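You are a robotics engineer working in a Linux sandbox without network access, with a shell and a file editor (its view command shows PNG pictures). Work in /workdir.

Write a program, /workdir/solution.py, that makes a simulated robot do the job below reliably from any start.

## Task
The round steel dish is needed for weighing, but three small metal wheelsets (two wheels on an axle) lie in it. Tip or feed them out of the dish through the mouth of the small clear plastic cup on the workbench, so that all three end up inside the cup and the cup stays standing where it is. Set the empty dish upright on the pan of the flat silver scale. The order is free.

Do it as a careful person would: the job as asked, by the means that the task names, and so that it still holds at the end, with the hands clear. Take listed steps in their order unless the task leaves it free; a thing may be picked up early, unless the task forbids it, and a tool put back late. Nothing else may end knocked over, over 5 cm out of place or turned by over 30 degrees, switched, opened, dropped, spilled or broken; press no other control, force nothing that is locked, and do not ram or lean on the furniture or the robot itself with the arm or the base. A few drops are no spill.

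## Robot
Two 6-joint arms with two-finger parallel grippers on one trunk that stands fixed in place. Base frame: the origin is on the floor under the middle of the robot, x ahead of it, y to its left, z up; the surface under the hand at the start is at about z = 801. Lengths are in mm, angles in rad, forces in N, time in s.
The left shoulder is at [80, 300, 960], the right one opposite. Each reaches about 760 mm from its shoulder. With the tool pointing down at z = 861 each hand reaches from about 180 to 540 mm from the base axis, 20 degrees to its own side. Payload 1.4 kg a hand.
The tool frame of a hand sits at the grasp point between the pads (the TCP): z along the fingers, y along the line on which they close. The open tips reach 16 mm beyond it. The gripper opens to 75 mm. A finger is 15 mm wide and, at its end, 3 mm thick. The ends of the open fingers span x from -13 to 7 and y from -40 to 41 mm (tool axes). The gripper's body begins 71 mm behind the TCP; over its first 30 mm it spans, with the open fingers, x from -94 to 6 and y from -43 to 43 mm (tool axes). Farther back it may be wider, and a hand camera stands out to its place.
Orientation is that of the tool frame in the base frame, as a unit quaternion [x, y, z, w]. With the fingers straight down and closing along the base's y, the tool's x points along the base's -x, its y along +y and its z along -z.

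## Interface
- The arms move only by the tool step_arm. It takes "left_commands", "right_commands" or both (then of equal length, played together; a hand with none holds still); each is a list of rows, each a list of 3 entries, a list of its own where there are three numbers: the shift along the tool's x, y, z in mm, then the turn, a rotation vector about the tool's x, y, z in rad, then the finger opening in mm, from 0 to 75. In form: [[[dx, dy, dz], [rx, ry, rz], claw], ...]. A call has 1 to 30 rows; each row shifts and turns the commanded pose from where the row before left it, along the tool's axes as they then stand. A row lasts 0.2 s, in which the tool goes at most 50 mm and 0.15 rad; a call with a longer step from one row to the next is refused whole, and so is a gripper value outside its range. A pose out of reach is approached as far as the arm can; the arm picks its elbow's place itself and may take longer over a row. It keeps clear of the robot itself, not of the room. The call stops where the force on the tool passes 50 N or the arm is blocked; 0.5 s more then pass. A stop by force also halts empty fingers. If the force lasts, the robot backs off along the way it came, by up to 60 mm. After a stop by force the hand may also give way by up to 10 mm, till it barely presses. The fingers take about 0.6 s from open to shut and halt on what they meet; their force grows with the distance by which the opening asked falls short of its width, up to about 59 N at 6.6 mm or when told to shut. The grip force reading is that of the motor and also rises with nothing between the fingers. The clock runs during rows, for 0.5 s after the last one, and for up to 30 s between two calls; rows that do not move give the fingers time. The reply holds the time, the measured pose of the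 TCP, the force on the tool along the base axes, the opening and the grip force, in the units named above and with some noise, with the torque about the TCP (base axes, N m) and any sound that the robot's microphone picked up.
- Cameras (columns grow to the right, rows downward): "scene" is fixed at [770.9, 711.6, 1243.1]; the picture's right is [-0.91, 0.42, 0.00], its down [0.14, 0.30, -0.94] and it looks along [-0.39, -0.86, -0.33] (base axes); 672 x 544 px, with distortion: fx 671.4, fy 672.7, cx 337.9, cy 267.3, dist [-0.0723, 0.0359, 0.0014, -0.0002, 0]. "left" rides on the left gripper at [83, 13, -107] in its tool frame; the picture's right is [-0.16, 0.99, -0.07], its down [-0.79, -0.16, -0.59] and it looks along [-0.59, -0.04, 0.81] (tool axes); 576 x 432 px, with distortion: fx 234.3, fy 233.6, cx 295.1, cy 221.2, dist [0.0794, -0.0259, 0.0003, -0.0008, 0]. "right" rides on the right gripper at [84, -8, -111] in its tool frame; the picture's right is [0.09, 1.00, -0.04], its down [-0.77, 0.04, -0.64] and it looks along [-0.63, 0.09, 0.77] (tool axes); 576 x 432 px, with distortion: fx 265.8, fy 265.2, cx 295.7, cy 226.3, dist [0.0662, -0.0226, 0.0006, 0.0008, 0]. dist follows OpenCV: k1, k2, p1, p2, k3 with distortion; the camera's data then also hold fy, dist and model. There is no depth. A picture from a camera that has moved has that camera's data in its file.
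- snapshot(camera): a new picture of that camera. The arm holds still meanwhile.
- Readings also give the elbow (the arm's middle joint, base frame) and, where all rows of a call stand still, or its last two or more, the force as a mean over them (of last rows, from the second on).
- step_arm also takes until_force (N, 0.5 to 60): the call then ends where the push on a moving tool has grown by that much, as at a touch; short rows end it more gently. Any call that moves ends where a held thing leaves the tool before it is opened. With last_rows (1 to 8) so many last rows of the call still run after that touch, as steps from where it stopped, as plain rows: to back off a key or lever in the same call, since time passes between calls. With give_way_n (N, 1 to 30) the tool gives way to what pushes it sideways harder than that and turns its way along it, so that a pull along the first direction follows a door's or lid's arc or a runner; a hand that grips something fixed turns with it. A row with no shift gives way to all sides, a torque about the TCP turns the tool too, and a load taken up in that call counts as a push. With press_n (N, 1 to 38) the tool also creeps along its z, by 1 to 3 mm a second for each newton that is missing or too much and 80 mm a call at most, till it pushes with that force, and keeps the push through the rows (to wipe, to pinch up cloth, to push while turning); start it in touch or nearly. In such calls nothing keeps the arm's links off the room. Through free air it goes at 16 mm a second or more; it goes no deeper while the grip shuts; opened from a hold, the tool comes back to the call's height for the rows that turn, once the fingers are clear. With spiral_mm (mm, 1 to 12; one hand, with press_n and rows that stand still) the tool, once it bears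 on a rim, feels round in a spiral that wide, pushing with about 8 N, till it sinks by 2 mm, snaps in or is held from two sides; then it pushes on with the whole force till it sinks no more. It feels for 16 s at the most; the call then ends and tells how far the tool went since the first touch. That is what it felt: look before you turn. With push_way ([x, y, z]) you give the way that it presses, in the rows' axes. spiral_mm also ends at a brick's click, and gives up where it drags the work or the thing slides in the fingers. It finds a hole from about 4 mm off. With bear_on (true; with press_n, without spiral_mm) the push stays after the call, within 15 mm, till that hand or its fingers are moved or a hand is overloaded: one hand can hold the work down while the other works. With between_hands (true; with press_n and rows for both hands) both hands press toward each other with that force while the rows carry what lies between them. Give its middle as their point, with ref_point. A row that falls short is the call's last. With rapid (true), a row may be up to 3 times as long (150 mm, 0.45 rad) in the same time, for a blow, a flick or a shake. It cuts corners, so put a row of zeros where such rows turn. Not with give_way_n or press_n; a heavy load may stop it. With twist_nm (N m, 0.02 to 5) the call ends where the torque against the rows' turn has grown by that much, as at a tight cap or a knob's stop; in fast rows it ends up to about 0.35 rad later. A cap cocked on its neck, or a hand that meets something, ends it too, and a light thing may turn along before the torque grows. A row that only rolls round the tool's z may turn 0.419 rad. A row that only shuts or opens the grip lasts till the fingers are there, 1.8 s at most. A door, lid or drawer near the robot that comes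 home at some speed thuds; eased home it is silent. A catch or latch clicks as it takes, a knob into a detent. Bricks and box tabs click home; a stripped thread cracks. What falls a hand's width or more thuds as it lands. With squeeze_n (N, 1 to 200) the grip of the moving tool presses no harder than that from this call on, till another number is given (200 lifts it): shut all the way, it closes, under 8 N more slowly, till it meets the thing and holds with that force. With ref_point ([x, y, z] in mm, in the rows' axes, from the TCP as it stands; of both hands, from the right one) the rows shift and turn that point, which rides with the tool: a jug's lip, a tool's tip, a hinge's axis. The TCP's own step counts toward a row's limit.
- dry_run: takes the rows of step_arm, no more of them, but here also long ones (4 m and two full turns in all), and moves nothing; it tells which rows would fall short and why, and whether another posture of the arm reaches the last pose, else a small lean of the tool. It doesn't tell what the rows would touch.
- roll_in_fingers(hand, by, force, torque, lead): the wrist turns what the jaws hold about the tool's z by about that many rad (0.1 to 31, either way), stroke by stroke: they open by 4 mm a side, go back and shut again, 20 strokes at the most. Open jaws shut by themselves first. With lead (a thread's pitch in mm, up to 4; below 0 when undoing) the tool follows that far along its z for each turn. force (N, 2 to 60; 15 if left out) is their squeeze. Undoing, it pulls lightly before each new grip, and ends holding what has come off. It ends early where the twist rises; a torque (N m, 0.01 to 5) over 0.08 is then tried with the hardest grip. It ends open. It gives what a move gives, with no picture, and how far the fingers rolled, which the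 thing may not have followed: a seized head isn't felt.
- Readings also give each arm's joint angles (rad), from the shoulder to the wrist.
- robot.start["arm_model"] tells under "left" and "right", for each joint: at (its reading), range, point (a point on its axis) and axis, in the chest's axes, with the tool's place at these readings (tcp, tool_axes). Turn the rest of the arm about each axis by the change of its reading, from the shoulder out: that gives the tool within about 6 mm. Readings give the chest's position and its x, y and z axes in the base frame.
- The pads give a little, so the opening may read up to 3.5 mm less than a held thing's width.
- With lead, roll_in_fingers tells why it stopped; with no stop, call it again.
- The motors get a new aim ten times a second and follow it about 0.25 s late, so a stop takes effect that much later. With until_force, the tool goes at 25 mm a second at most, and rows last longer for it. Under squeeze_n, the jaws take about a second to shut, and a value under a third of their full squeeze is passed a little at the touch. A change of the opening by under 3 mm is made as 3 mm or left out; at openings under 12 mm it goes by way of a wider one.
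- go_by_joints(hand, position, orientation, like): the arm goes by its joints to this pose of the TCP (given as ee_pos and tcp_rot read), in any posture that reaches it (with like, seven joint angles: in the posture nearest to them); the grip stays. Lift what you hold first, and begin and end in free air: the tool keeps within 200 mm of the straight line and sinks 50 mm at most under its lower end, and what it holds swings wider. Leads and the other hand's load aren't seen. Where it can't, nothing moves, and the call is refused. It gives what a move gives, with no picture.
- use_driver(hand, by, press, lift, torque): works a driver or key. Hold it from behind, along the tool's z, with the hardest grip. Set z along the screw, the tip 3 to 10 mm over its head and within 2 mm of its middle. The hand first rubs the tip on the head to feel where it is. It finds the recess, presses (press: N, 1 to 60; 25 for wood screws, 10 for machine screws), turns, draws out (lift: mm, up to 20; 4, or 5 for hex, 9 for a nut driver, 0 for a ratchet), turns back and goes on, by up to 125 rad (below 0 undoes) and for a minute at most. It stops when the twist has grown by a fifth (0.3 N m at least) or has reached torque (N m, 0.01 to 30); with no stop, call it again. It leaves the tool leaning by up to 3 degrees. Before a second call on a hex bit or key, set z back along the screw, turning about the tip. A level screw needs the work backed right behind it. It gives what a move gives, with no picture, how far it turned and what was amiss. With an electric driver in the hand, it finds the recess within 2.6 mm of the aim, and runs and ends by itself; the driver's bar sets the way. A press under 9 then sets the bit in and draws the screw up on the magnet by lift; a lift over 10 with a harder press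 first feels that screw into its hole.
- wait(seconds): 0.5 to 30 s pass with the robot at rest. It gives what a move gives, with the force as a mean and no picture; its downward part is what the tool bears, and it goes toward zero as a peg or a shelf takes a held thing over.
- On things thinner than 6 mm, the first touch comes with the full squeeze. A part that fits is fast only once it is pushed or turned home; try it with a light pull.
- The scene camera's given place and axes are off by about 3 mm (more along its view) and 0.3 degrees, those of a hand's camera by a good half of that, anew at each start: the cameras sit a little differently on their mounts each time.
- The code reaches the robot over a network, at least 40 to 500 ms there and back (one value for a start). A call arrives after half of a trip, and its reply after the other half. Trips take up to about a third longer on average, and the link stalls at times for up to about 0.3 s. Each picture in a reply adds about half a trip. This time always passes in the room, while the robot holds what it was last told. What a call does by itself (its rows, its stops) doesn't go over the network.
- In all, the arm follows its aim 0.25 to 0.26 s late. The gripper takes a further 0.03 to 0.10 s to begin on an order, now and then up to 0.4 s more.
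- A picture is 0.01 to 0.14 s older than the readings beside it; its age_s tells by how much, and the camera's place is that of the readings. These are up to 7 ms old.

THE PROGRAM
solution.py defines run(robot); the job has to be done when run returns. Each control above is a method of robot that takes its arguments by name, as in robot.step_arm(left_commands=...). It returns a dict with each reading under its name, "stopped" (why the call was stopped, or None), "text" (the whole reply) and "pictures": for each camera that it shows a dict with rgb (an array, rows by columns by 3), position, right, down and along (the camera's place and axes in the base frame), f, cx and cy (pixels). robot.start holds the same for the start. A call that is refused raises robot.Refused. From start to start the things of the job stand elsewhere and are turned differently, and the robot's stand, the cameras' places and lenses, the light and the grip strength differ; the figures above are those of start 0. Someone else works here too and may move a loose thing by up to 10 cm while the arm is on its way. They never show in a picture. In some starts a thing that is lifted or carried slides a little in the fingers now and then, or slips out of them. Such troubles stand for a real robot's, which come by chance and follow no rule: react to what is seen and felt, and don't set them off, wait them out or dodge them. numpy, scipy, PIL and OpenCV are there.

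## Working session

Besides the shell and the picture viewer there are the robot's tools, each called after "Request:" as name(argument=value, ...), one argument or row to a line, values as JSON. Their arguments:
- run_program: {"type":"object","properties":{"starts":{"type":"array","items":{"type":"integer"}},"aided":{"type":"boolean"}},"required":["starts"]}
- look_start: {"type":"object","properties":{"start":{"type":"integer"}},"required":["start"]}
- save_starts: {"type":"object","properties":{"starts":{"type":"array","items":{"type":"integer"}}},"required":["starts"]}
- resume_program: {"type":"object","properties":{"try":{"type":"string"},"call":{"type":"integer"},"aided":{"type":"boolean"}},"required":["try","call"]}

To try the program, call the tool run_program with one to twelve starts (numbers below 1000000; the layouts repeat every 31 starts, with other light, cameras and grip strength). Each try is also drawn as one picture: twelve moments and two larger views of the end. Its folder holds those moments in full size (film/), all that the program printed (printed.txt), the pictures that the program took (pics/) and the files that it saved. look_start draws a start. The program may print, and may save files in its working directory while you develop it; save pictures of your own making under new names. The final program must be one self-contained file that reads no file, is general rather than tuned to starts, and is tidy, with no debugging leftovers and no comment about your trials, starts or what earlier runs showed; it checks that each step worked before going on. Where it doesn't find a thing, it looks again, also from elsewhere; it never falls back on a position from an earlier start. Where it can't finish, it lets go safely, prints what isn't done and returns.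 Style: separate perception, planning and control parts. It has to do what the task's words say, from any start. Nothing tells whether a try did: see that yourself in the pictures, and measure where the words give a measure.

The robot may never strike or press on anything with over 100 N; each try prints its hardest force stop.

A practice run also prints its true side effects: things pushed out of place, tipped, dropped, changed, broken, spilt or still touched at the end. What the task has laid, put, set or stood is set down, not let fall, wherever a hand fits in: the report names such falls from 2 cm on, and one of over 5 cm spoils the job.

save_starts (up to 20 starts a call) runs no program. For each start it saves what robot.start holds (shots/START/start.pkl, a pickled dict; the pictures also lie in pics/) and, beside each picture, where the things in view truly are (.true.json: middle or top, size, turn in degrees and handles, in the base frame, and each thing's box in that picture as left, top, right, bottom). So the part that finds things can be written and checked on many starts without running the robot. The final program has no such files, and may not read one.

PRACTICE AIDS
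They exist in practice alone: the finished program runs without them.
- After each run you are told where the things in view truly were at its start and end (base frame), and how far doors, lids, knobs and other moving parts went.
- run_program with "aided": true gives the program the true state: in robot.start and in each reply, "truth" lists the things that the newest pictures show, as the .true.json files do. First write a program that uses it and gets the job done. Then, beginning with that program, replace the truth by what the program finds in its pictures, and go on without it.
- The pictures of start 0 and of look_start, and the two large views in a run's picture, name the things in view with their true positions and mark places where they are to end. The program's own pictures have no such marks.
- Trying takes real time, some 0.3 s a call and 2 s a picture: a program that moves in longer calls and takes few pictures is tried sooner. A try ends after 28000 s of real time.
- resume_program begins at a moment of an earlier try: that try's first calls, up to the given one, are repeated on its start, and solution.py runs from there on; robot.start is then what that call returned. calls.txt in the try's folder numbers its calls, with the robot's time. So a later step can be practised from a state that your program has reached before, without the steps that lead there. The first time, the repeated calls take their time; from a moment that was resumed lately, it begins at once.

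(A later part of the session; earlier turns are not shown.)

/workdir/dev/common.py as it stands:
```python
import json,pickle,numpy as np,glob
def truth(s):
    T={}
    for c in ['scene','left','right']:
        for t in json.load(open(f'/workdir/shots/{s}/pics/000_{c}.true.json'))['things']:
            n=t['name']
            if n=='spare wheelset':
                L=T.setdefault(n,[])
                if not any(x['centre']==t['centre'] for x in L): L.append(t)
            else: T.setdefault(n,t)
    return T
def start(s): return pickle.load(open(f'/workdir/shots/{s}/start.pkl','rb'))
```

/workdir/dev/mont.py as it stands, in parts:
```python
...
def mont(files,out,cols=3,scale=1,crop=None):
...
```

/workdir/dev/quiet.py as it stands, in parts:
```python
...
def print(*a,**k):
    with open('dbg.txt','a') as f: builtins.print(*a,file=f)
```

Request:
run_program(
  starts=[3,4,5,7,8,9,10,12,13,19,28,29],
  aided=true,
)

```text
start 3: the program ran to its end; ended at 52 s after 39 calls; force stops 0; side effects: none; picture: runs/007_start3/film.png
truly, at the start (base frame, mm): spare wheelset middle [575.0, 231.0, 857.0], turned -109.0 degrees; mixing cup middle [450.0, 66.0, 863.0], turned 167.0 degrees; spare wheelset middle [556.0, 175.0, 857.0], turned -109.0 degrees; spare wheelset middle [525.0, 217.0, 857.0], turned -109.0 degrees; steel parts dish middle [550.0, 208.0, 858.0], turned -109.0 degrees; kitchen scale pan top [531.0, -203.0, 855.0], turned -94.0 degrees; kitchen scale tare button middle [417.0, -254.0, 856.0], slid to -0.0 (shut 0.0, open 2.0); kitchen scale middle [512.0, -202.0, 845.0], turned -94.0 degrees; soldering iron cord middle [766.0, -210.0, 840.0]; steel probe middle [750.0, 433.0, 839.0], turned -100.0 degrees
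truly, at the end (base frame, mm): spare wheelset middle [575.0, 231.0, 857.0], turned -109.0 degrees; mixing cup middle [450.0, 66.0, 863.0], turned 167.0 degrees; spare wheelset middle [556.0, 175.0, 857.0], turned -109.0 degrees; spare wheelset middle [525.0, 217.0, 857.0], turned -109.0 degrees; steel parts dish middle [550.0, 208.0, 858.0], turned -109.0 degrees; kitchen scale pan top [531.0, -203.0, 855.0], turned -94.0 degrees; kitchen scale middle [512.0, -202.0, 845.0], turned -94.0 degrees; kitchen scale tare button middle [417.0, -254.0, 856.0], slid to -0.0 (shut 0.0, open 2.0); soldering iron middle [837.0, -103.0, 876.0], turned -3.0 degrees
truly, parts that move: kitchen scale tare button slides from 0 (shut) to 2 (open) mm: -0 at the start, -0 to -0 on the way, -0 at the end; rear truck turns from 0 (shut) to 4 (open) degrees: 0 at the start, 0 to 0 on the way, 0 at the end; motor flywheel turns from 0 (shut) to 360 (open) degrees: 0 at the start, 0 to 0 on the way, 0 at the end; orange motor lead turns from 0 (shut) to 40 (open) degrees: 0 at the start, 0 to 0 on the way, 0 at the end; rear coupler turns from 0 (shut) to 18 (open) degrees: -0 at the start, -0 to -0 on the way, -0 at the end; rear truck trailing wheelset turns from 0 (shut) to 360 (open) degrees: 0 at the start, 0 to 0 on the way, 0 at the end; rear truck leading wheelset turns from 0 (shut) to 360 (open) degrees: 0 at the start, 0 to 0 on the way, 0 at the end; top pedestal drawer slides from 0 (shut) to 482 (open) mm: 0 at the start, 0 to 0 on the way, 0 at the end

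start 4: the program ran to its end; ended at 51 s after 39 calls; force stops 0; side effects: none; picture: runs/007_start4/film.png
truly, at the start (base frame, mm): spare wheelset middle [440.0, 232.0, 821.0], turned -104.0 degrees; mixing cup middle [504.0, 93.0, 827.0], turned -174.0 degrees; spare wheelset middle [426.0, 176.0, 821.0], turned -104.0 degrees; spare wheelset middle [393.0, 214.0, 821.0], turned -104.0 degrees; steel parts dish middle [418.0, 208.0, 823.0], turned -104.0 degrees; kitchen scale pan top [458.0, -188.0, 820.0], turned -98.0 degrees; kitchen scale tare button middle [344.0, -230.0, 821.0], slid to -0.0 (shut 0.0, open 2.0); kitchen scale middle [440.0, -185.0, 810.0], turned -98.0 degrees; steel probe middle [602.0, 479.0, 804.0], turned -66.0 degrees; rear truck middle [705.0, 458.0, 828.0], turned to 0.0 degrees (shut 0.0, open 4.0); roller stand middle [709.0, 445.0, 810.0], turned -71.0 degrees; soldering iron cord middle [730.0, -184.0, 805.0]; sound decoder middle [683.0, 523.0, 863.0], turned -71.0 degrees; motor flywheel middle [682.0, 526.0, 846.0], turned to 0.0 degrees (shut 0.0, open 360.0); locomotive chassis middle [684.0, 520.0, 842.0], turned -71.0 degrees; wire harness middle [671.0, 567.0, 879.0], turned to -0.0 degrees (shut -100.0, open 0.0)
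truly, at the end (base frame, mm): spare wheelset middle [440.0, 232.0, 821.0], turned -104.0 degrees; mixing cup middle [504.0, 93.0, 827.0], turned -174.0 degrees; spare wheelset middle [426.0, 176.0, 821.0], turned -104.0 degrees; spare wheelset middle [393.0, 214.0, 821.0], turned -104.0 degrees; steel parts dish middle [418.0, 208.0, 823.0], turned -104.0 degrees; kitchen scale pan top [458.0, -188.0, 820.0], turned -98.0 degrees; kitchen scale middle [440.0, -185.0, 810.0], turned -98.0 degrees; kitchen scale tare button middle [344.0, -230.0, 821.0], slid to -0.0 (shut 0.0, open 2.0); steel probe middle [602.0, 479.0, 804.0], turned -66.0 degrees; soldering iron middle [755.0, -53.0, 840.0], turned 5.0 degrees; soldering iron stand middle [772.0, -51.0, 826.0], turned -85.0 degrees
truly, parts that move: kitchen scale tare button slides from 0 (shut) to 2 (open) mm: -0 at the start, -0 to -0 on the way, -0 at the end; rear truck turns from 0 (shut) to 4 (open) degrees: 0 at the start, 0 to 0 on the way, 0 at the end; motor flywheel turns from 0 (shut) to 360 (open) degrees: 0 at the start, 0 to 0 on the way, 0 at the end; wire harness turns from -100 (shut) to 0 (open) degrees: -0 at the start, -0 to -0 on the way, -0 at the end; harness socket turns from -25 (shut) to 90 (open) degrees: -25 at the start, -25 to -25 on the way, -25 at the end; rear coupler turns from 0 (shut) to 18 (open) degrees: 0 at the start, 0 to 0 on the way, 0 at the end; rear truck trailing wheelset turns from 0 (shut) to 360 (open) degrees: 0 at the start, 0 to 0 on the way, 0 at the end

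start 5: the program ran to its end; ended at 64 s after 39 calls; force stops 0; side effects: none; picture: runs/007_start5/film.png
truly, at the start (base frame, mm): spare wheelset middle [563.0, 201.0, 840.0], turned -86.0 degrees; mixing cup middle [426.0, 66.0, 846.0], turned 76.0 degrees; spare wheelset middle [568.0, 142.0, 840.0], turned -86.0 degrees; spare wheelset middle [523.0, 169.0, 840.0], turned -86.0 degrees; steel parts dish middle [550.0, 171.0, 841.0], turned -86.0 degrees; kitchen scale pan top [538.0, -270.0, 838.0], turned -93.0 degrees; kitchen scale tare button middle [427.0, -323.0, 839.0], slid to -0.0 (shut 0.0, open 2.0); kitchen scale middle [520.0, -270.0, 829.0], turned -93.0 degrees; soldering iron cord middle [777.0, -234.0, 824.0]
truly, at the end (base frame, mm): spare wheelset middle [563.0, 201.0, 840.0], turned -86.0 degrees; mixing cup middle [426.0, 66.0, 846.0], turned 76.0 degrees; spare wheelset middle [568.0, 142.0, 840.0], turned -86.0 degrees; spare wheelset middle [523.0, 169.0, 840.0], turned -86.0 degrees; steel parts dish middle [550.0, 171.0, 841.0], turned -86.0 degrees; kitchen scale pan top [538.0, -270.0, 838.0], turned -93.0 degrees; kitchen scale middle [520.0, -270.0, 829.0], turned -93.0 degrees; soldering iron middle [847.0, -137.0, 859.0], turned -1.0 degrees; kitchen scale tare button middle [427.0, -323.0, 839.0], slid to -0.0 (shut 0.0, open 2.0)
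truly, parts that move: kitchen scale tare button slides from 0 (shut) to 2 (open) mm: -0 at the start, -0 to -0 on the way, -0 at the end; rear truck turns from 0 (shut) to 4 (open) degrees: 0 at the start, 0 to 0 on the way, 0 at the end; motor flywheel turns from 0 (shut) to 360 (open) degrees: 0 at the start, 0 to 0 on the way, 0 at the end; wire harness turns from -100 (shut) to 0 (open) degrees: -0 at the start, -0 to -0 on the way, -0 at the end; orange motor lead turns from 0 (shut) to 40 (open) degrees: 0 at the start, 0 to 0 on the way, 0 at the end; second stand right roller turns from 0 (shut) to 360 (open) degrees: 0.1 at the start, 0.1 to 0.1 on the way, 0.1 at the end; harness socket turns from -25 (shut) to 90 (open) degrees: -25 at the start, -25 to -25 on the way, -25 at the end; top pedestal drawer slides from 0 (shut) to 478 (open) mm: 0 at the start, 0 to 0 on the way, 0 at the end

start 7: the program ran to its end; ended at 54 s after 37 calls; force stops 0; side effects: none; picture: runs/007_start7/film.png
truly, at the start (base frame, mm): spare wheelset middle [445.0, 175.0, 769.0], turned -103.0 degrees; mixing cup middle [441.0, -24.0, 774.0], turned 150.0 degrees; spare wheelset middle [433.0, 124.0, 769.0], turned -103.0 degrees; spare wheelset middle [402.0, 158.0, 769.0], turned -103.0 degrees; steel parts dish middle [425.0, 153.0, 770.0], turned -103.0 degrees; kitchen scale pan top [422.0, -205.0, 767.0], turned -85.0 degrees; kitchen scale middle [405.0, -207.0, 759.0], turned -85.0 degrees; kitchen scale tare button middle [328.0, -266.0, 768.0], slid to -0.0 (shut 0.0, open 2.0); steel probe middle [613.0, 391.0, 753.0], turned -57.0 degrees
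truly, at the end (base frame, mm): spare wheelset middle [445.0, 175.0, 769.0], turned -103.0 degrees; mixing cup middle [441.0, -24.0, 774.0], turned 150.0 degrees; spare wheelset middle [433.0, 124.0, 769.0], turned -103.0 degrees; spare wheelset middle [402.0, 158.0, 769.0], turned -103.0 degrees; steel parts dish middle [425.0, 153.0, 770.0], turned -103.0 degrees; kitchen scale pan top [422.0, -205.0, 767.0], turned -85.0 degrees; kitchen scale middle [405.0, -207.0, 759.0], turned -85.0 degrees; soldering iron middle [698.0, -111.0, 786.0], turned -2.0 degrees; kitchen scale tare button middle [328.0, -266.0, 768.0], slid to -0.0 (shut 0.0, open 2.0); steel probe middle [613.0, 391.0, 753.0], turned -57.0 degrees; soldering iron stand middle [714.0, -111.0, 773.0], turned -92.0 degrees; top pedestal drawer middle [520.0, -10.0, 487.0], slid to 0.0 (shut 0.0, open 433.0); roller stand middle [713.0, 349.0, 759.0], turned -78.0 degrees; rear truck middle [710.0, 361.0, 775.0], turned to 0.0 degrees (shut 0.0, open 4.0); roller stand middle [707.0, 378.0, 759.0], turned -78.0 degrees
truly, parts that move: kitchen scale tare button slides from 0 (shut) to 2 (open) mm: -0 at the start, -0 to -0 on the way, -0 at the end; rear truck turns from 0 (shut) to 4 (open) degrees: 0 at the start, 0 to 0 on the way, 0 at the end; motor flywheel turns from 0 (shut) to 360 (open) degrees: 0 at the start, 0 to 0 on the way, 0 at the end; harness socket turns from -25 (shut) to 90 (open) degrees: -25 at the start, -25 to -25 on the way, -25 at the end; rear coupler turns from 0 (shut) to 18 (open) degrees: 0 at the start, 0 to 0 on the way, 0 at the end; rear truck trailing wheelset turns from 0 (shut) to 360 (open) degrees: 0 at the start, 0 to 0 on the way, 0 at the end; top pedestal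 drawer slides from 0 (shut) to 433 (open) mm: 0 at the start, 0 to 0 on the way, 0 at the end; soldering station switch slides from 0 (shut) to 10 (open) mm: 0 at the start, 0 to 0 on the way, 0 at the end

start 8: the program ran to its end; ended at 51 s after 37 calls; force stops 0; side effects: none; picture: runs/007_start8/film.png
truly, at the start (base frame, mm): spare wheelset middle [448.0, 201.0, 741.0], turned -72.0 degrees; mixing cup middle [386.0, 51.0, 747.0], turned 153.0 degrees; spare wheelset middle [463.0, 151.0, 741.0], turned -72.0 degrees; spare wheelset middle [420.0, 165.0, 741.0], turned -72.0 degrees; steel parts dish middle [442.0, 172.0, 743.0], turned -72.0 degrees; kitchen scale pan top [435.0, -200.0, 740.0], turned -93.0 degrees; kitchen scale middle [418.0, -199.0, 732.0], turned -93.0 degrees; kitchen scale tare button middle [336.0, -246.0, 741.0], slid to -0.0 (shut 0.0, open 2.0); soldering iron cord middle [649.0, -192.0, 727.0]; soldering iron middle [709.0, -96.0, 758.0], turned 0.0 degrees
truly, at the end (base frame, mm): spare wheelset middle [448.0, 201.0, 741.0], turned -72.0 degrees; mixing cup middle [386.0, 51.0, 747.0], turned 153.0 degrees; spare wheelset middle [463.0, 151.0, 741.0], turned -72.0 degrees; spare wheelset middle [420.0, 165.0, 741.0], turned -72.0 degrees; steel parts dish middle [442.0, 172.0, 743.0], turned -72.0 degrees; kitchen scale pan top [435.0, -200.0, 740.0], turned -93.0 degrees; kitchen scale middle [418.0, -199.0, 732.0], turned -93.0 degrees; steel probe middle [600.0, 390.0, 726.0], turned -45.0 degrees; soldering iron middle [709.0, -96.0, 758.0], turned 0.0 degrees; kitchen scale tare button middle [336.0, -246.0, 741.0], slid to -0.0 (shut 0.0, open 2.0); soldering iron stand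 middle [725.0, -95.0, 746.0], turned -90.0 degrees; roller stand middle [710.0, 355.0, 732.0], turned -77.0 degrees; rear truck middle [707.0, 367.0, 748.0], turned to 0.0 degrees (shut 0.0, open 4.0); soldering iron cord middle [649.0, -192.0, 727.0]; roller stand middle [704.0, 383.0, 732.0], turned -77.0 degrees; solder reel middle [782.0, 21.0, 735.0], turned -97.0 degrees
truly, parts that move: kitchen scale tare button slides from 0 (shut) to 2 (open) mm: -0 at the start, -0 to -0 on the way, -0 at the end; rear truck turns from 0 (shut) to 4 (open) degrees: 0 at the start, 0 to 0 on the way, 0 at the end; motor flywheel turns from 0 (shut) to 360 (open) degrees: 0 at the start, 0 to 0 on the way, 0 at the end; harness socket turns from -25 (shut) to 90 (open) degrees: -25 at the start, -25 to -25 on the way, -25 at the end; rear coupler turns from 0 (shut) to 18 (open) degrees: 0 at the start, 0 to 0 on the way, 0 at the end; wire harness turns from -100 (shut) to 0 (open) degrees: -0 at the start, -0 to -0 on the way, -0 at the end; top pedestal drawer slides from 0 (shut) to 423 (open) mm: 0 at the start, 0 to 0 on the way, 0 at the end; soldering station switch slides from 0 (shut) to 9 (open) mm: 0 at the start, 0 to 0 on the way, 0 at the end

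start 9: the program ran to its end; ended at 50 s after 39 calls; force stops 0; side effects: none; picture: runs/007_start9/film.png
truly, at the start (base frame, mm): spare wheelset middle [476.0, 243.0, 861.0], turned -78.0 degrees; mixing cup middle [452.0, 35.0, 867.0], turned 56.0 degrees; spare wheelset middle [489.0, 184.0, 861.0], turned -78.0 degrees; spare wheelset middle [441.0, 204.0, 861.0], turned -78.0 degrees; steel parts dish middle [467.0, 210.0, 863.0], turned -78.0 degrees; kitchen scale pan top [487.0, -214.0, 859.0], turned -83.0 degrees; kitchen scale tare button middle [384.0, -287.0, 861.0], slid to -0.0 (shut 0.0, open 2.0); kitchen scale middle [468.0, -217.0, 850.0], turned -83.0 degrees; soldering iron cord middle [741.0, -209.0, 845.0]; steel probe middle [696.0, 445.0, 843.0], turned -103.0 degrees; soldering iron middle [807.0, -84.0, 880.0], turned 3.0 degrees
truly, at the end (base frame, mm): spare wheelset middle [476.0, 243.0, 861.0], turned -78.0 degrees; mixing cup middle [452.0, 35.0, 867.0], turned 56.0 degrees; spare wheelset middle [489.0, 184.0, 861.0], turned -78.0 degrees; spare wheelset middle [441.0, 204.0, 861.0], turned -78.0 degrees; steel parts dish middle [467.0, 210.0, 863.0], turned -78.0 degrees; kitchen scale pan top [487.0, -214.0, 859.0], turned -83.0 degrees; kitchen scale middle [468.0, -217.0, 850.0], turned -83.0 degrees; soldering iron middle [807.0, -84.0, 880.0], turned 3.0 degrees; steel probe middle [696.0, 445.0, 843.0], turned -103.0 degrees; kitchen scale tare button middle [384.0, -287.0, 861.0], slid to -0.0 (shut 0.0, open 2.0)
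truly, parts that move: kitchen scale tare button slides from 0 (shut) to 2 (open) mm: -0 at the start, -0 to -0 on the way, -0 at the end; rear coupler turns from 0 (shut) to 18 (open) degrees: 0 at the start, 0 to 0 on the way, 0 at the end; rear truck turns from 0 (shut) to 4 (open) degrees: 0 at the start, 0 to 0 on the way, 0 at the end; motor flywheel turns from 0 (shut) to 360 (open) degrees: -0 at the start, -0 to -0 on the way, -0 at the end; top pedestal drawer slides from 0 (shut) to 489 (open) mm: 0 at the start, 0 to 0 on the way, 0 at the end; rear truck trailing wheelset turns from 0 (shut) to 360 (open) degrees: 0 at the start, 0 to 0 on the way, 0 at the end; second stand right roller turns from 0 (shut) to 360 (open) degrees: 0.1 at the start, 0.1 to 0.1 on the way, 0.1 at the end; front truck trailing wheelset turns from 0 (shut) to 360 (open) degrees: -0 at the start, -0 to -0 on the way, -0 at the end

start 10: the program ran to its end; ended at 55 s after 38 calls; force stops 0; side effects: none; picture: runs/007_start10/film.png
truly, at the start (base frame, mm): spare wheelset middle [496.0, 214.0, 738.0], turned -82.0 degrees; mixing cup middle [384.0, 103.0, 744.0], turned -2.0 degrees; spare wheelset middle [503.0, 163.0, 738.0], turned -82.0 degrees; spare wheelset middle [463.0, 184.0, 738.0], turned -82.0 degrees; steel parts dish middle [486.0, 187.0, 740.0], turned -82.0 degrees; kitchen scale pan top [514.0, -198.0, 737.0], turned -70.0 degrees; kitchen scale middle [498.0, -204.0, 728.0], turned -70.0 degrees; kitchen scale tare button middle [441.0, -280.0, 738.0], slid to -0.0 (shut 0.0, open 2.0)
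truly, at the end (base frame, mm): spare wheelset middle [496.0, 214.0, 738.0], turned -82.0 degrees; mixing cup middle [384.0, 103.0, 744.0], turned -2.0 degrees; spare wheelset middle [503.0, 163.0, 738.0], turned -82.0 degrees; spare wheelset middle [463.0, 184.0, 738.0], turned -82.0 degrees; steel parts dish middle [486.0, 187.0, 740.0], turned -82.0 degrees; kitchen scale pan top [514.0, -198.0, 737.0], turned -70.0 degrees; kitchen scale middle [498.0, -204.0, 728.0], turned -70.0 degrees; steel probe middle [620.0, 412.0, 723.0], turned -100.0 degrees; soldering iron middle [784.0, -57.0, 755.0], turned 5.0 degrees; rear coupler middle [752.0, 365.0, 745.0], turned to 0.0 degrees (shut 0.0, open 18.0); top pedestal drawer middle [600.0, 20.0, 463.0], slid to 0.0 (shut 0.0, open 423.0); soldering iron stand middle [800.0, -55.0, 742.0], turned -85.0 degrees; kitchen scale tare button middle [441.0, -280.0, 738.0], slid to -0.0 (shut 0.0, open 2.0); roller stand middle [744.0, 391.0, 729.0], turned -71.0 degrees; rear truck middle [740.0, 402.0, 745.0], turned to 0.0 degrees (shut 0.0, open 4.0); roller stand middle [734.0, 419.0, 729.0], turned -71.0 degrees
truly, parts that move: kitchen scale tare button slides from 0 (shut) to 2 (open) mm: -0 at the start, -0 to -0 on the way, -0 at the end; motor flywheel turns from 0 (shut) to 360 (open) degrees: 0 at the start, 0 to 0 on the way, 0 at the end; harness socket turns from -25 (shut) to 90 (open) degrees: -25 at the start, -25 to -25 on the way, -25 at the end; front truck turns from 0 (shut) to 4 (open) degrees: -0 at the start, -0 to -0 on the way, -0 at the end; rear coupler turns from 0 (shut) to 18 (open) degrees: 0 at the start, 0 to 0 on the way, 0 at the end; rear truck turns from 0 (shut) to 4 (open)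 degrees: 0 at the start, 0 to 0 on the way, 0 at the end; rear truck trailing wheelset turns from 0 (shut) to 360 (open) degrees: 0 at the start, 0 to 0 on the way, 0 at the end; wire harness turns from -100 (shut) to 0 (open) degrees: -0 at the start, -0 to -0 on the way, -0 at the end

start 12: the program ran to its end; ended at 55 s after 39 calls; force stops 0; side effects: none; picture: runs/007_start12/film.png
truly, at the start (base frame, mm): spare wheelset middle [471.0, 128.0, 831.0], turned -83.0 degrees; mixing cup middle [317.0, -115.0, 837.0], turned 134.0 degrees; spare wheelset middle [478.0, 70.0, 831.0], turned -83.0 degrees; spare wheelset middle [433.0, 94.0, 831.0], turned -83.0 degrees; steel parts dish middle [459.0, 97.0, 833.0], turned -83.0 degrees; kitchen scale pan top [433.0, -338.0, 829.0], turned -94.0 degrees; kitchen scale middle [414.0, -336.0, 820.0], turned -94.0 degrees; kitchen scale tare button middle [320.0, -387.0, 831.0], slid to -0.0 (shut 0.0, open 2.0); soldering iron cord middle [671.0, -353.0, 815.0]; soldering iron middle [733.0, -240.0, 850.0], turned -7.0 degrees; soldering iron stand middle [751.0, -242.0, 836.0], turned -97.0 degrees; top pedestal drawer middle [549.0, -113.0, 522.0], slid to 0.0 (shut 0.0, open 474.0)
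truly, at the end (base frame, mm): spare wheelset middle [471.0, 128.0, 831.0], turned -83.0 degrees; mixing cup middle [317.0, -115.0, 837.0], turned 134.0 degrees; spare wheelset middle [478.0, 70.0, 831.0], turned -83.0 degrees; spare wheelset middle [433.0, 94.0, 831.0], turned -83.0 degrees; steel parts dish middle [459.0, 97.0, 833.0], turned -83.0 degrees; kitchen scale pan top [433.0, -338.0, 829.0], turned -94.0 degrees; kitchen scale middle [414.0, -336.0, 820.0], turned -94.0 degrees; soldering iron middle [733.0, -240.0, 850.0], turned -7.0 degrees; kitchen scale tare button middle [320.0, -387.0, 831.0], slid to -0.0 (shut 0.0, open 2.0); top pedestal drawer middle [549.0, -113.0, 522.0], slid to 0.0 (shut 0.0, open 474.0); steel probe middle [716.0, 289.0, 814.0], turned -103.0 degrees; soldering iron stand middle [751.0, -242.0, 836.0], turned -97.0 degrees
truly, parts that move: kitchen scale tare button slides from 0 (shut) to 2 (open) mm: -0 at the start, -0 to -0 on the way, -0 at the end; top pedestal drawer slides from 0 (shut) to 474 (open) mm: 0 at the start, 0 to 0 on the way, 0 at the end; rear truck turns from 0 (shut) to 4 (open) degrees: 0 at the start, 0 to 0 on the way, 0 at the end; motor flywheel turns from 0 (shut) to 360 (open) degrees: 0 at the start, 0 to 0 on the way, 0 at the end; harness socket turns from -25 (shut) to 90 (open) degrees: -25 at the start, -25 to -25 on the way, -25 at the end; rear coupler turns from 0 (shut) to 18 (open) degrees: 0 at the start, 0 to 0 on the way, 0 at the end; rear truck trailing wheelset turns from 0 (shut) to 360 (open) degrees: 0 at the start, 0 to 0 on the way, 0 at the end; wire harness turns from -100 (shut) to 0 (open) degrees: -0 at the start, -0 to -0 on the way, -0 at the end

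start 13: the program ran to its end; ended at 49 s after 37 calls; force stops 0; side effects: none; picture: runs/007_start13/film.png
truly, at the start (base frame, mm): spare wheelset middle [508.0, 187.0, 771.0], turned -75.0 degrees; mixing cup middle [416.0, -17.0, 776.0], turned -101.0 degrees; spare wheelset middle [521.0, 135.0, 771.0], turned -75.0 degrees; spare wheelset middle [478.0, 151.0, 771.0], turned -75.0 degrees; steel parts dish middle [501.0, 157.0, 772.0], turned -75.0 degrees; kitchen scale pan top [486.0, -202.0, 769.0], turned -81.0 degrees; kitchen scale tare button middle [395.0, -268.0, 770.0], slid to -0.0 (shut 0.0, open 2.0); kitchen scale middle [469.0, -204.0, 761.0], turned -81.0 degrees
truly, at the end (base frame, mm): spare wheelset middle [508.0, 187.0, 771.0], turned -75.0 degrees; mixing cup middle [416.0, -17.0, 776.0], turned -101.0 degrees; spare wheelset middle [521.0, 135.0, 771.0], turned -75.0 degrees; spare wheelset middle [478.0, 151.0, 771.0], turned -75.0 degrees; steel parts dish middle [501.0, 157.0, 772.0], turned -75.0 degrees; kitchen scale pan top [486.0, -202.0, 769.0], turned -81.0 degrees; kitchen scale middle [469.0, -204.0, 761.0], turned -81.0 degrees; soldering iron middle [773.0, -121.0, 788.0], turned -3.0 degrees; kitchen scale tare button middle [395.0, -268.0, 770.0], slid to -0.0 (shut 0.0, open 2.0); steel probe middle [672.0, 404.0, 755.0], turned -118.0 degrees; soldering iron stand middle [789.0, -122.0, 775.0], turned -93.0 degrees; top pedestal drawer middle [597.0, -15.0, 488.0], slid to 0.0 (shut 0.0, open 434.0); rear coupler middle [804.0, 312.0, 778.0], turned to -0.0 degrees (shut 0.0, open 18.0); soldering iron cord middle [728.0, -207.0, 756.0]; roller stand middle [799.0, 339.0, 761.0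], turned -80.0 degrees; rear truck middle [797.0, 352.0, 777.0], turned to 0.0 degrees (shut 0.0, open 4.0)
truly, parts that move: kitchen scale tare button slides from 0 (shut) to 2 (open) mm: -0 at the start, -0 to -0 on the way, -0 at the end; rear truck turns from 0 (shut) to 4 (open) degrees: 0 at the start, 0 to 0 on the way, 0 at the end; motor flywheel turns from 0 (shut) to 360 (open) degrees: 0 at the start, 0 to 0 on the way, 0 at the end; rear coupler turns from 0 (shut) to 18 (open) degrees: -0 at the start, -0 to -0 on the way, -0 at the end; rear truck trailing wheelset turns from 0 (shut) to 360 (open) degrees: 0 at the start, 0 to 0 on the way, 0 at the end; wire harness turns from -100 (shut) to 0 (open) degrees: -0 at the start, -0 to -0 on the way, -0 at the end; top pedestal drawer slides from 0 (shut) to 434 (open) mm: 0 at the start, 0 to 0 on the way, 0 at the end

start 19: the program ran to its end; ended at 55 s after 39 calls; force stops 0; side effects: none; picture: runs/007_start19/film.png
truly, at the start (base frame, mm): spare wheelset middle [429.0, 263.0, 815.0], turned -78.0 degrees; mixing cup middle [407.0, 44.0, 821.0], turned 34.0 degrees; spare wheelset middle [441.0, 207.0, 815.0], turned -78.0 degrees; spare wheelset middle [395.0, 227.0, 815.0], turned -78.0 degrees; steel parts dish middle [420.0, 232.0, 817.0], turned -78.0 degrees; kitchen scale pan top [471.0, -204.0, 814.0], turned -94.0 degrees; kitchen scale tare button middle [361.0, -254.0, 815.0], slid to -0.0 (shut 0.0, open 2.0); kitchen scale middle [453.0, -203.0, 805.0], turned -94.0 degrees; steel probe middle [612.0, 493.0, 798.0], turned -91.0 degrees; soldering iron cord middle [707.0, -185.0, 800.0]; rear truck middle [708.0, 470.0, 823.0], turned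 to 0.0 degrees (shut 0.0, open 4.0); roller stand middle [713.0, 457.0, 805.0], turned -72.0 degrees; roller stand middle [703.0, 488.0, 805.0], turned -72.0 degrees; sound decoder middle [687.0, 535.0, 857.0], turned -72.0 degrees; motor flywheel middle [687.0, 538.0, 841.0], turned to 0.0 degrees (shut 0.0, open 360.0); locomotive chassis middle [688.0, 533.0, 836.0], turned -72.0 degrees
truly, at the end (base frame, mm): spare wheelset middle [429.0, 263.0, 815.0], turned -78.0 degrees; mixing cup middle [407.0, 44.0, 821.0], turned 34.0 degrees; spare wheelset middle [441.0, 207.0, 815.0], turned -78.0 degrees; spare wheelset middle [395.0, 227.0, 815.0], turned -78.0 degrees; steel parts dish middle [420.0, 232.0, 817.0], turned -78.0 degrees; kitchen scale pan top [471.0, -204.0, 814.0], turned -94.0 degrees; kitchen scale middle [453.0, -203.0, 805.0], turned -94.0 degrees; soldering iron middle [752.0, -37.0, 834.0], turned 4.0 degrees; steel probe middle [612.0, 493.0, 798.0], turned -91.0 degrees; kitchen scale tare button middle [361.0, -254.0, 815.0], slid to -0.0 (shut 0.0, open 2.0); soldering iron stand middle [769.0, -35.0, 820.0], turned -86.0 degrees
truly, parts that move: kitchen scale tare button slides from 0 (shut) to 2 (open) mm: -0 at the start, -0 to -0 on the way, -0 at the end; rear truck turns from 0 (shut) to 4 (open) degrees: 0 at the start, 0 to 0 on the way, 0 at the end; motor flywheel turns from 0 (shut) to 360 (open) degrees: 0 at the start, 0 to 0 on the way, 0 at the end; rear coupler turns from 0 (shut) to 18 (open) degrees: 0 at the start, 0 to 0 on the way, 0 at the end; wire harness turns from -100 (shut) to 0 (open) degrees: -0 at the start, -0 to -0 on the way, -0 at the end

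start 28: the program ran to its end; ended at 56 s after 39 calls; force stops 0; side effects: none; picture: runs/007_start28/film.png
truly, at the start (base frame, mm): spare wheelset middle [417.0, 238.0, 733.0], turned -79.0 degrees; mixing cup middle [360.0, 110.0, 738.0], turned -103.0 degrees; spare wheelset middle [427.0, 187.0, 733.0], turned -79.0 degrees; spare wheelset middle [385.0, 205.0, 733.0], turned -79.0 degrees; steel parts dish middle [408.0, 210.0, 734.0], turned -79.0 degrees; kitchen scale pan top [435.0, -137.0, 732.0], turned -75.0 degrees; kitchen scale middle [419.0, -141.0, 723.0], turned -75.0 degrees; kitchen scale tare button middle [354.0, -211.0, 733.0], slid to -0.0 (shut 0.0, open 2.0)
truly, at the end (base frame, mm): spare wheelset middle [417.0, 238.0, 733.0], turned -79.0 degrees; mixing cup middle [360.0, 110.0, 738.0], turned -103.0 degrees; spare wheelset middle [427.0, 187.0, 733.0], turned -79.0 degrees; spare wheelset middle [385.0, 205.0, 733.0], turned -79.0 degrees; steel parts dish middle [408.0, 210.0, 734.0], turned -79.0 degrees; kitchen scale pan top [435.0, -137.0, 732.0], turned -75.0 degrees; kitchen scale middle [419.0, -141.0, 723.0], turned -75.0 degrees; kitchen scale tare button middle [354.0, -211.0, 733.0], slid to -0.0 (shut 0.0, open 2.0); soldering iron middle [703.0, -29.0, 750.0], turned 3.0 degrees; soldering iron stand middle [719.0, -28.0, 737.0], turned -87.0 degrees; top pedestal drawer middle [523.0, 55.0, 459.0], slid to 0.0 (shut 0.0, open 421.0); dusting brush middle [758.0, 166.0, 719.0], turned -63.0 degrees; soldering iron cord middle [655.0, -138.0, 720.0]; roller stand middle [681.0, 418.0, 724.0], turned -74.0 degrees; rear truck middle [678.0, 430.0, 740.0], turned to 0.0 degrees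 (shut 0.0, open 4.0); roller stand middle [673.0, 446.0, 724.0], turned -74.0 degrees
truly, parts that move: kitchen scale tare button slides from 0 (shut) to 2 (open) mm: -0 at the start, -0 to -0 on the way, -0 at the end; rear truck turns from 0 (shut) to 4 (open) degrees: 0 at the start, 0 to 0 on the way, 0 at the end; motor flywheel turns from 0 (shut) to 360 (open) degrees: 0 at the start, 0 to 0 on the way, 0 at the end; rear coupler turns from 0 (shut) to 18 (open) degrees: 0 at the start, 0 to 0 on the way, 0 at the end; rear truck trailing wheelset turns from 0 (shut) to 360 (open) degrees: 0 at the start, 0 to 0 on the way, 0 at the end; wire harness turns from -100 (shut) to 0 (open) degrees: -0 at the start, -0 to -0 on the way, -0 at the end; top pedestal drawer slides from 0 (shut) to 421 (open) mm: 0 at the start, 0 to 0 on the way, 0 at the end; orange motor lead turns from 0 (shut) to 40 (open) degrees: 0 at the start, 0 to 0 on the way, 0 at the end

start 29: the program ran to its end; ended at 66 s after 39 calls; force stops 0; side effects: none; picture: runs/007_start29/film.png
truly, at the start (base frame, mm): spare wheelset middle [453.0, 216.0, 830.0], turned -67.0 degrees; mixing cup middle [529.0, -52.0, 836.0], turned 58.0 degrees; spare wheelset middle [475.0, 162.0, 830.0], turned -67.0 degrees; spare wheelset middle [425.0, 173.0, 830.0], turned -67.0 degrees; steel parts dish middle [449.0, 183.0, 832.0], turned -67.0 degrees; kitchen scale pan top [466.0, -239.0, 829.0], turned -81.0 degrees; kitchen scale tare button middle [368.0, -314.0, 830.0], slid to -0.0 (shut 0.0, open 2.0); kitchen scale middle [448.0, -242.0, 819.0], turned -81.0 degrees; steel probe middle [601.0, 490.0, 813.0], turned -35.0 degrees; soldering iron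 cord middle [710.0, -199.0, 814.0]; sound decoder middle [705.0, 495.0, 872.0], turned -72.0 degrees; motor flywheel middle [704.0, 497.0, 856.0], turned to 0.0 degrees (shut 0.0, open 360.0); locomotive chassis middle [706.0, 492.0, 851.0], turned -72.0 degrees; wire harness middle [693.0, 539.0, 889.0], turned to -0.0 degrees (shut -100.0, open 0.0); harness socket middle [691.0, 545.0, 903.0], turned to -25.0 degrees (shut -25.0, open 90.0); front truck middle [683.0, 561.0, 838.0], turned to -0.0 degrees (shut 0.0, open 4.0)
truly, at the end (base frame, mm): spare wheelset middle [453.0, 216.0, 830.0], turned -67.0 degrees; mixing cup middle [529.0, -52.0, 836.0], turned 58.0 degrees; spare wheelset middle [475.0, 162.0, 830.0], turned -67.0 degrees; spare wheelset middle [425.0, 173.0, 830.0], turned -67.0 degrees; steel parts dish middle [449.0, 183.0, 832.0], turned -67.0 degrees; kitchen scale pan top [466.0, -239.0, 829.0], turned -81.0 degrees; steel probe middle [601.0, 490.0, 813.0], turned -35.0 degrees; kitchen scale middle [448.0, -242.0, 819.0], turned -81.0 degrees; soldering iron middle [776.0, -91.0, 849.0], turned 5.0 degrees; kitchen scale tare button middle [368.0, -314.0, 830.0], slid to -0.0 (shut 0.0, open 2.0)
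truly, parts that move: kitchen scale tare button slides from 0 (shut) to 2 (open) mm: -0 at the start, -0 to -0 on the way, -0 at the end; motor flywheel turns from 0 (shut) to 360 (open) degrees: 0 at the start, 0 to 0 on the way, 0 at the end; wire harness turns from -100 (shut) to 0 (open) degrees: -0 at the start, -0 to -0 on the way, -0 at the end; harness socket turns from -25 (shut) to 90 (open) degrees: -25 at the start, -25 to -25 on the way, -25 at the end; front truck turns from 0 (shut) to 4 (open) degrees: -0 at the start, -0 to -0 on the way, -0 at the end; rear coupler turns from 0 (shut) to 18 (open) degrees: -0 at the start, -0 to -0 on the way, -0 at the end; rear truck turns from 0 (shut) to 4 (open) degrees: 0 at the start, 0 to 0 on the way, 0 at the end; rear truck trailing wheelset turns from 0 (shut) to 360 (open) degrees: 0 at the start, 0 to 0 on the way, 0 at the end
```

```bash
cd /workdir; cat >> dev/common.py <<'E'
import os,re
def datasets(pat='/workdir/runs/00[67]_start*'):
    for d in sorted(glob.glob(pat),key=lambda d:int(d.split('start')[-1])):
        yield int(d.split('start')[-1]),pickle.load(open(d+'/log.pkl','rb'))
def pic(l): return l['pictures'][l['cam']]
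E
cat > dev/cam.py <<'E'
import numpy as np,cv2
class Cam:
    def __init__(s,p):
        s.c=np.array(p['position'],float);R=np.array([p['right'],p['down'],p['along']],float)
        u,_,v=np.linalg.svd(R);s.R=u@v
        s.K=np.array([[p['f'],0,p['cx']],[0,p.get('fy',p['f']),p['cy']],[0,0,1]]);s.d=np.array(p.get('dist',np.zeros(5)),float);s.rgb=p['rgb']
    def proj(s,P):
        q=(np.asarray(P,float)-s.c)@s.R.T
        x,y=q[...,0]/q[...,2],q[...,1]/q[...,2];r=x*x+y*y;k1,k2,p1,p2,k3=s.d
        g=1+r*(k1+r*(k2+r*k3))
        return np.stack([(x*g+2*p1*x*y+p2*(r+2*x*x))*s.K[0,0]+s.K[0,2],(y*g+p1*(r+2*y*y)+2*p2*x*y)*s.K[1,1]+s.K[1,2]],-1)
def crop(cam,P,rad,size=380):
    uv=cam.proj(P);r=rad*cam.K[0,0]/((np.array(P)-cam.c)@cam.R[2]);k=size/2/r
    M=np.array([[k,0,size/2-k*uv[0]],[0,k,size/2-k*uv[1]]])
    return cv2.warpAffine(cam.rgb,M,(size,size),flags=cv2.INTER_CUBIC),M
E
cd dev; python -c "
from common import *;from cam import *;from mont import mont
A=[];B=[];C=[]
for s,D in datasets():
    T=D['truth']
    for l in D['log']:
        c=Cam(pic(l))
        if l['tag']=='cup_mid':A.append(crop(c,T['mixing cup']['centre'],60)[0])
        if l['tag']=='cup_hi' and s<8:A.append(crop(c,T['mixing cup']['centre'],60)[0])
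        if l['tag']=='dish_lo':B.append(crop(c,T['steel parts dish']['centre'],100,490)[0])
    print(s,[(l['cam'],pic(l)['f'],pic(l)['dist'][:2].tolist(),pic(l)['model']) for l in D['log'] if l['tag'] in('dish_lo','scale')])
mont(A,'/tmp/a.png',5);mont(B,'/tmp/b.png',4)
"
```

```text
1 [('left', 222.5, [0.0654, -0.0085], 'radial'), ('right', 214.6, [0.0244, 0.0058], 'radial')]
2 [('left', 274.3, [0.0256, -0.0118], 'radial'), ('right', 264.1, [0.0862, -0.0455], 'radial')]
3 [('left', 257.0, [0.0597, -0.0307], 'radial'), ('right', 209.9, [0.0679, -0.01], 'radial')]
4 [('left', 223.7, [0.089, -0.0153], 'radial'), ('right', 271.5, [0.0489, -0.01], 'radial')]
5 [('left', 231.3, [0.0715, -0.0314], 'radial'), ('right', 254.9, [0.045, -0.003], 'radial')]
7 [('left', 219.3, [0.0699, -0.0119], 'radial'), ('right', 263.7, [0.043, -0.0286], 'radial')]
8 [('left', 216.0, [0.0861, -0.015], 'radial'), ('right', 235.2, [0.0845, -0.0252], 'radial')]
9 [('left', 242.3, [0.0218, 0.0187], 'radial'), ('right', 238.7, [0.0704, -0.0327], 'radial')]
10 [('left', 246.0, [0.0441, -0.0069], 'radial'), ('right', 251.1, [0.0554, -0.0175], 'radial')]
12 [('left', 255.0, [0.0663, -0.02], 'radial'), ('right', 261.0, [0.0691, -0.0084], 'radial')]
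13 [('left', 261.4, [0.0319, -0.0116], 'radial'), ('right', 213.5, [0.081, -0.0029], 'radial')]
19 [('left', 245.5, [0.0241, -0.0169], 'radial'), ('right', 250.4, [0.0966, -0.0479], 'radial')]
28 [('left', 260.1, [0.0324, -0.0108], 'radial'), ('right', 220.5, [0.0485, -0.0067], 'radial')]
29 [('left', 254.9, [0.0596, -0.028], 'radial'), ('right', 257.6, [0.0819, -0.0448], 'radial')]
```

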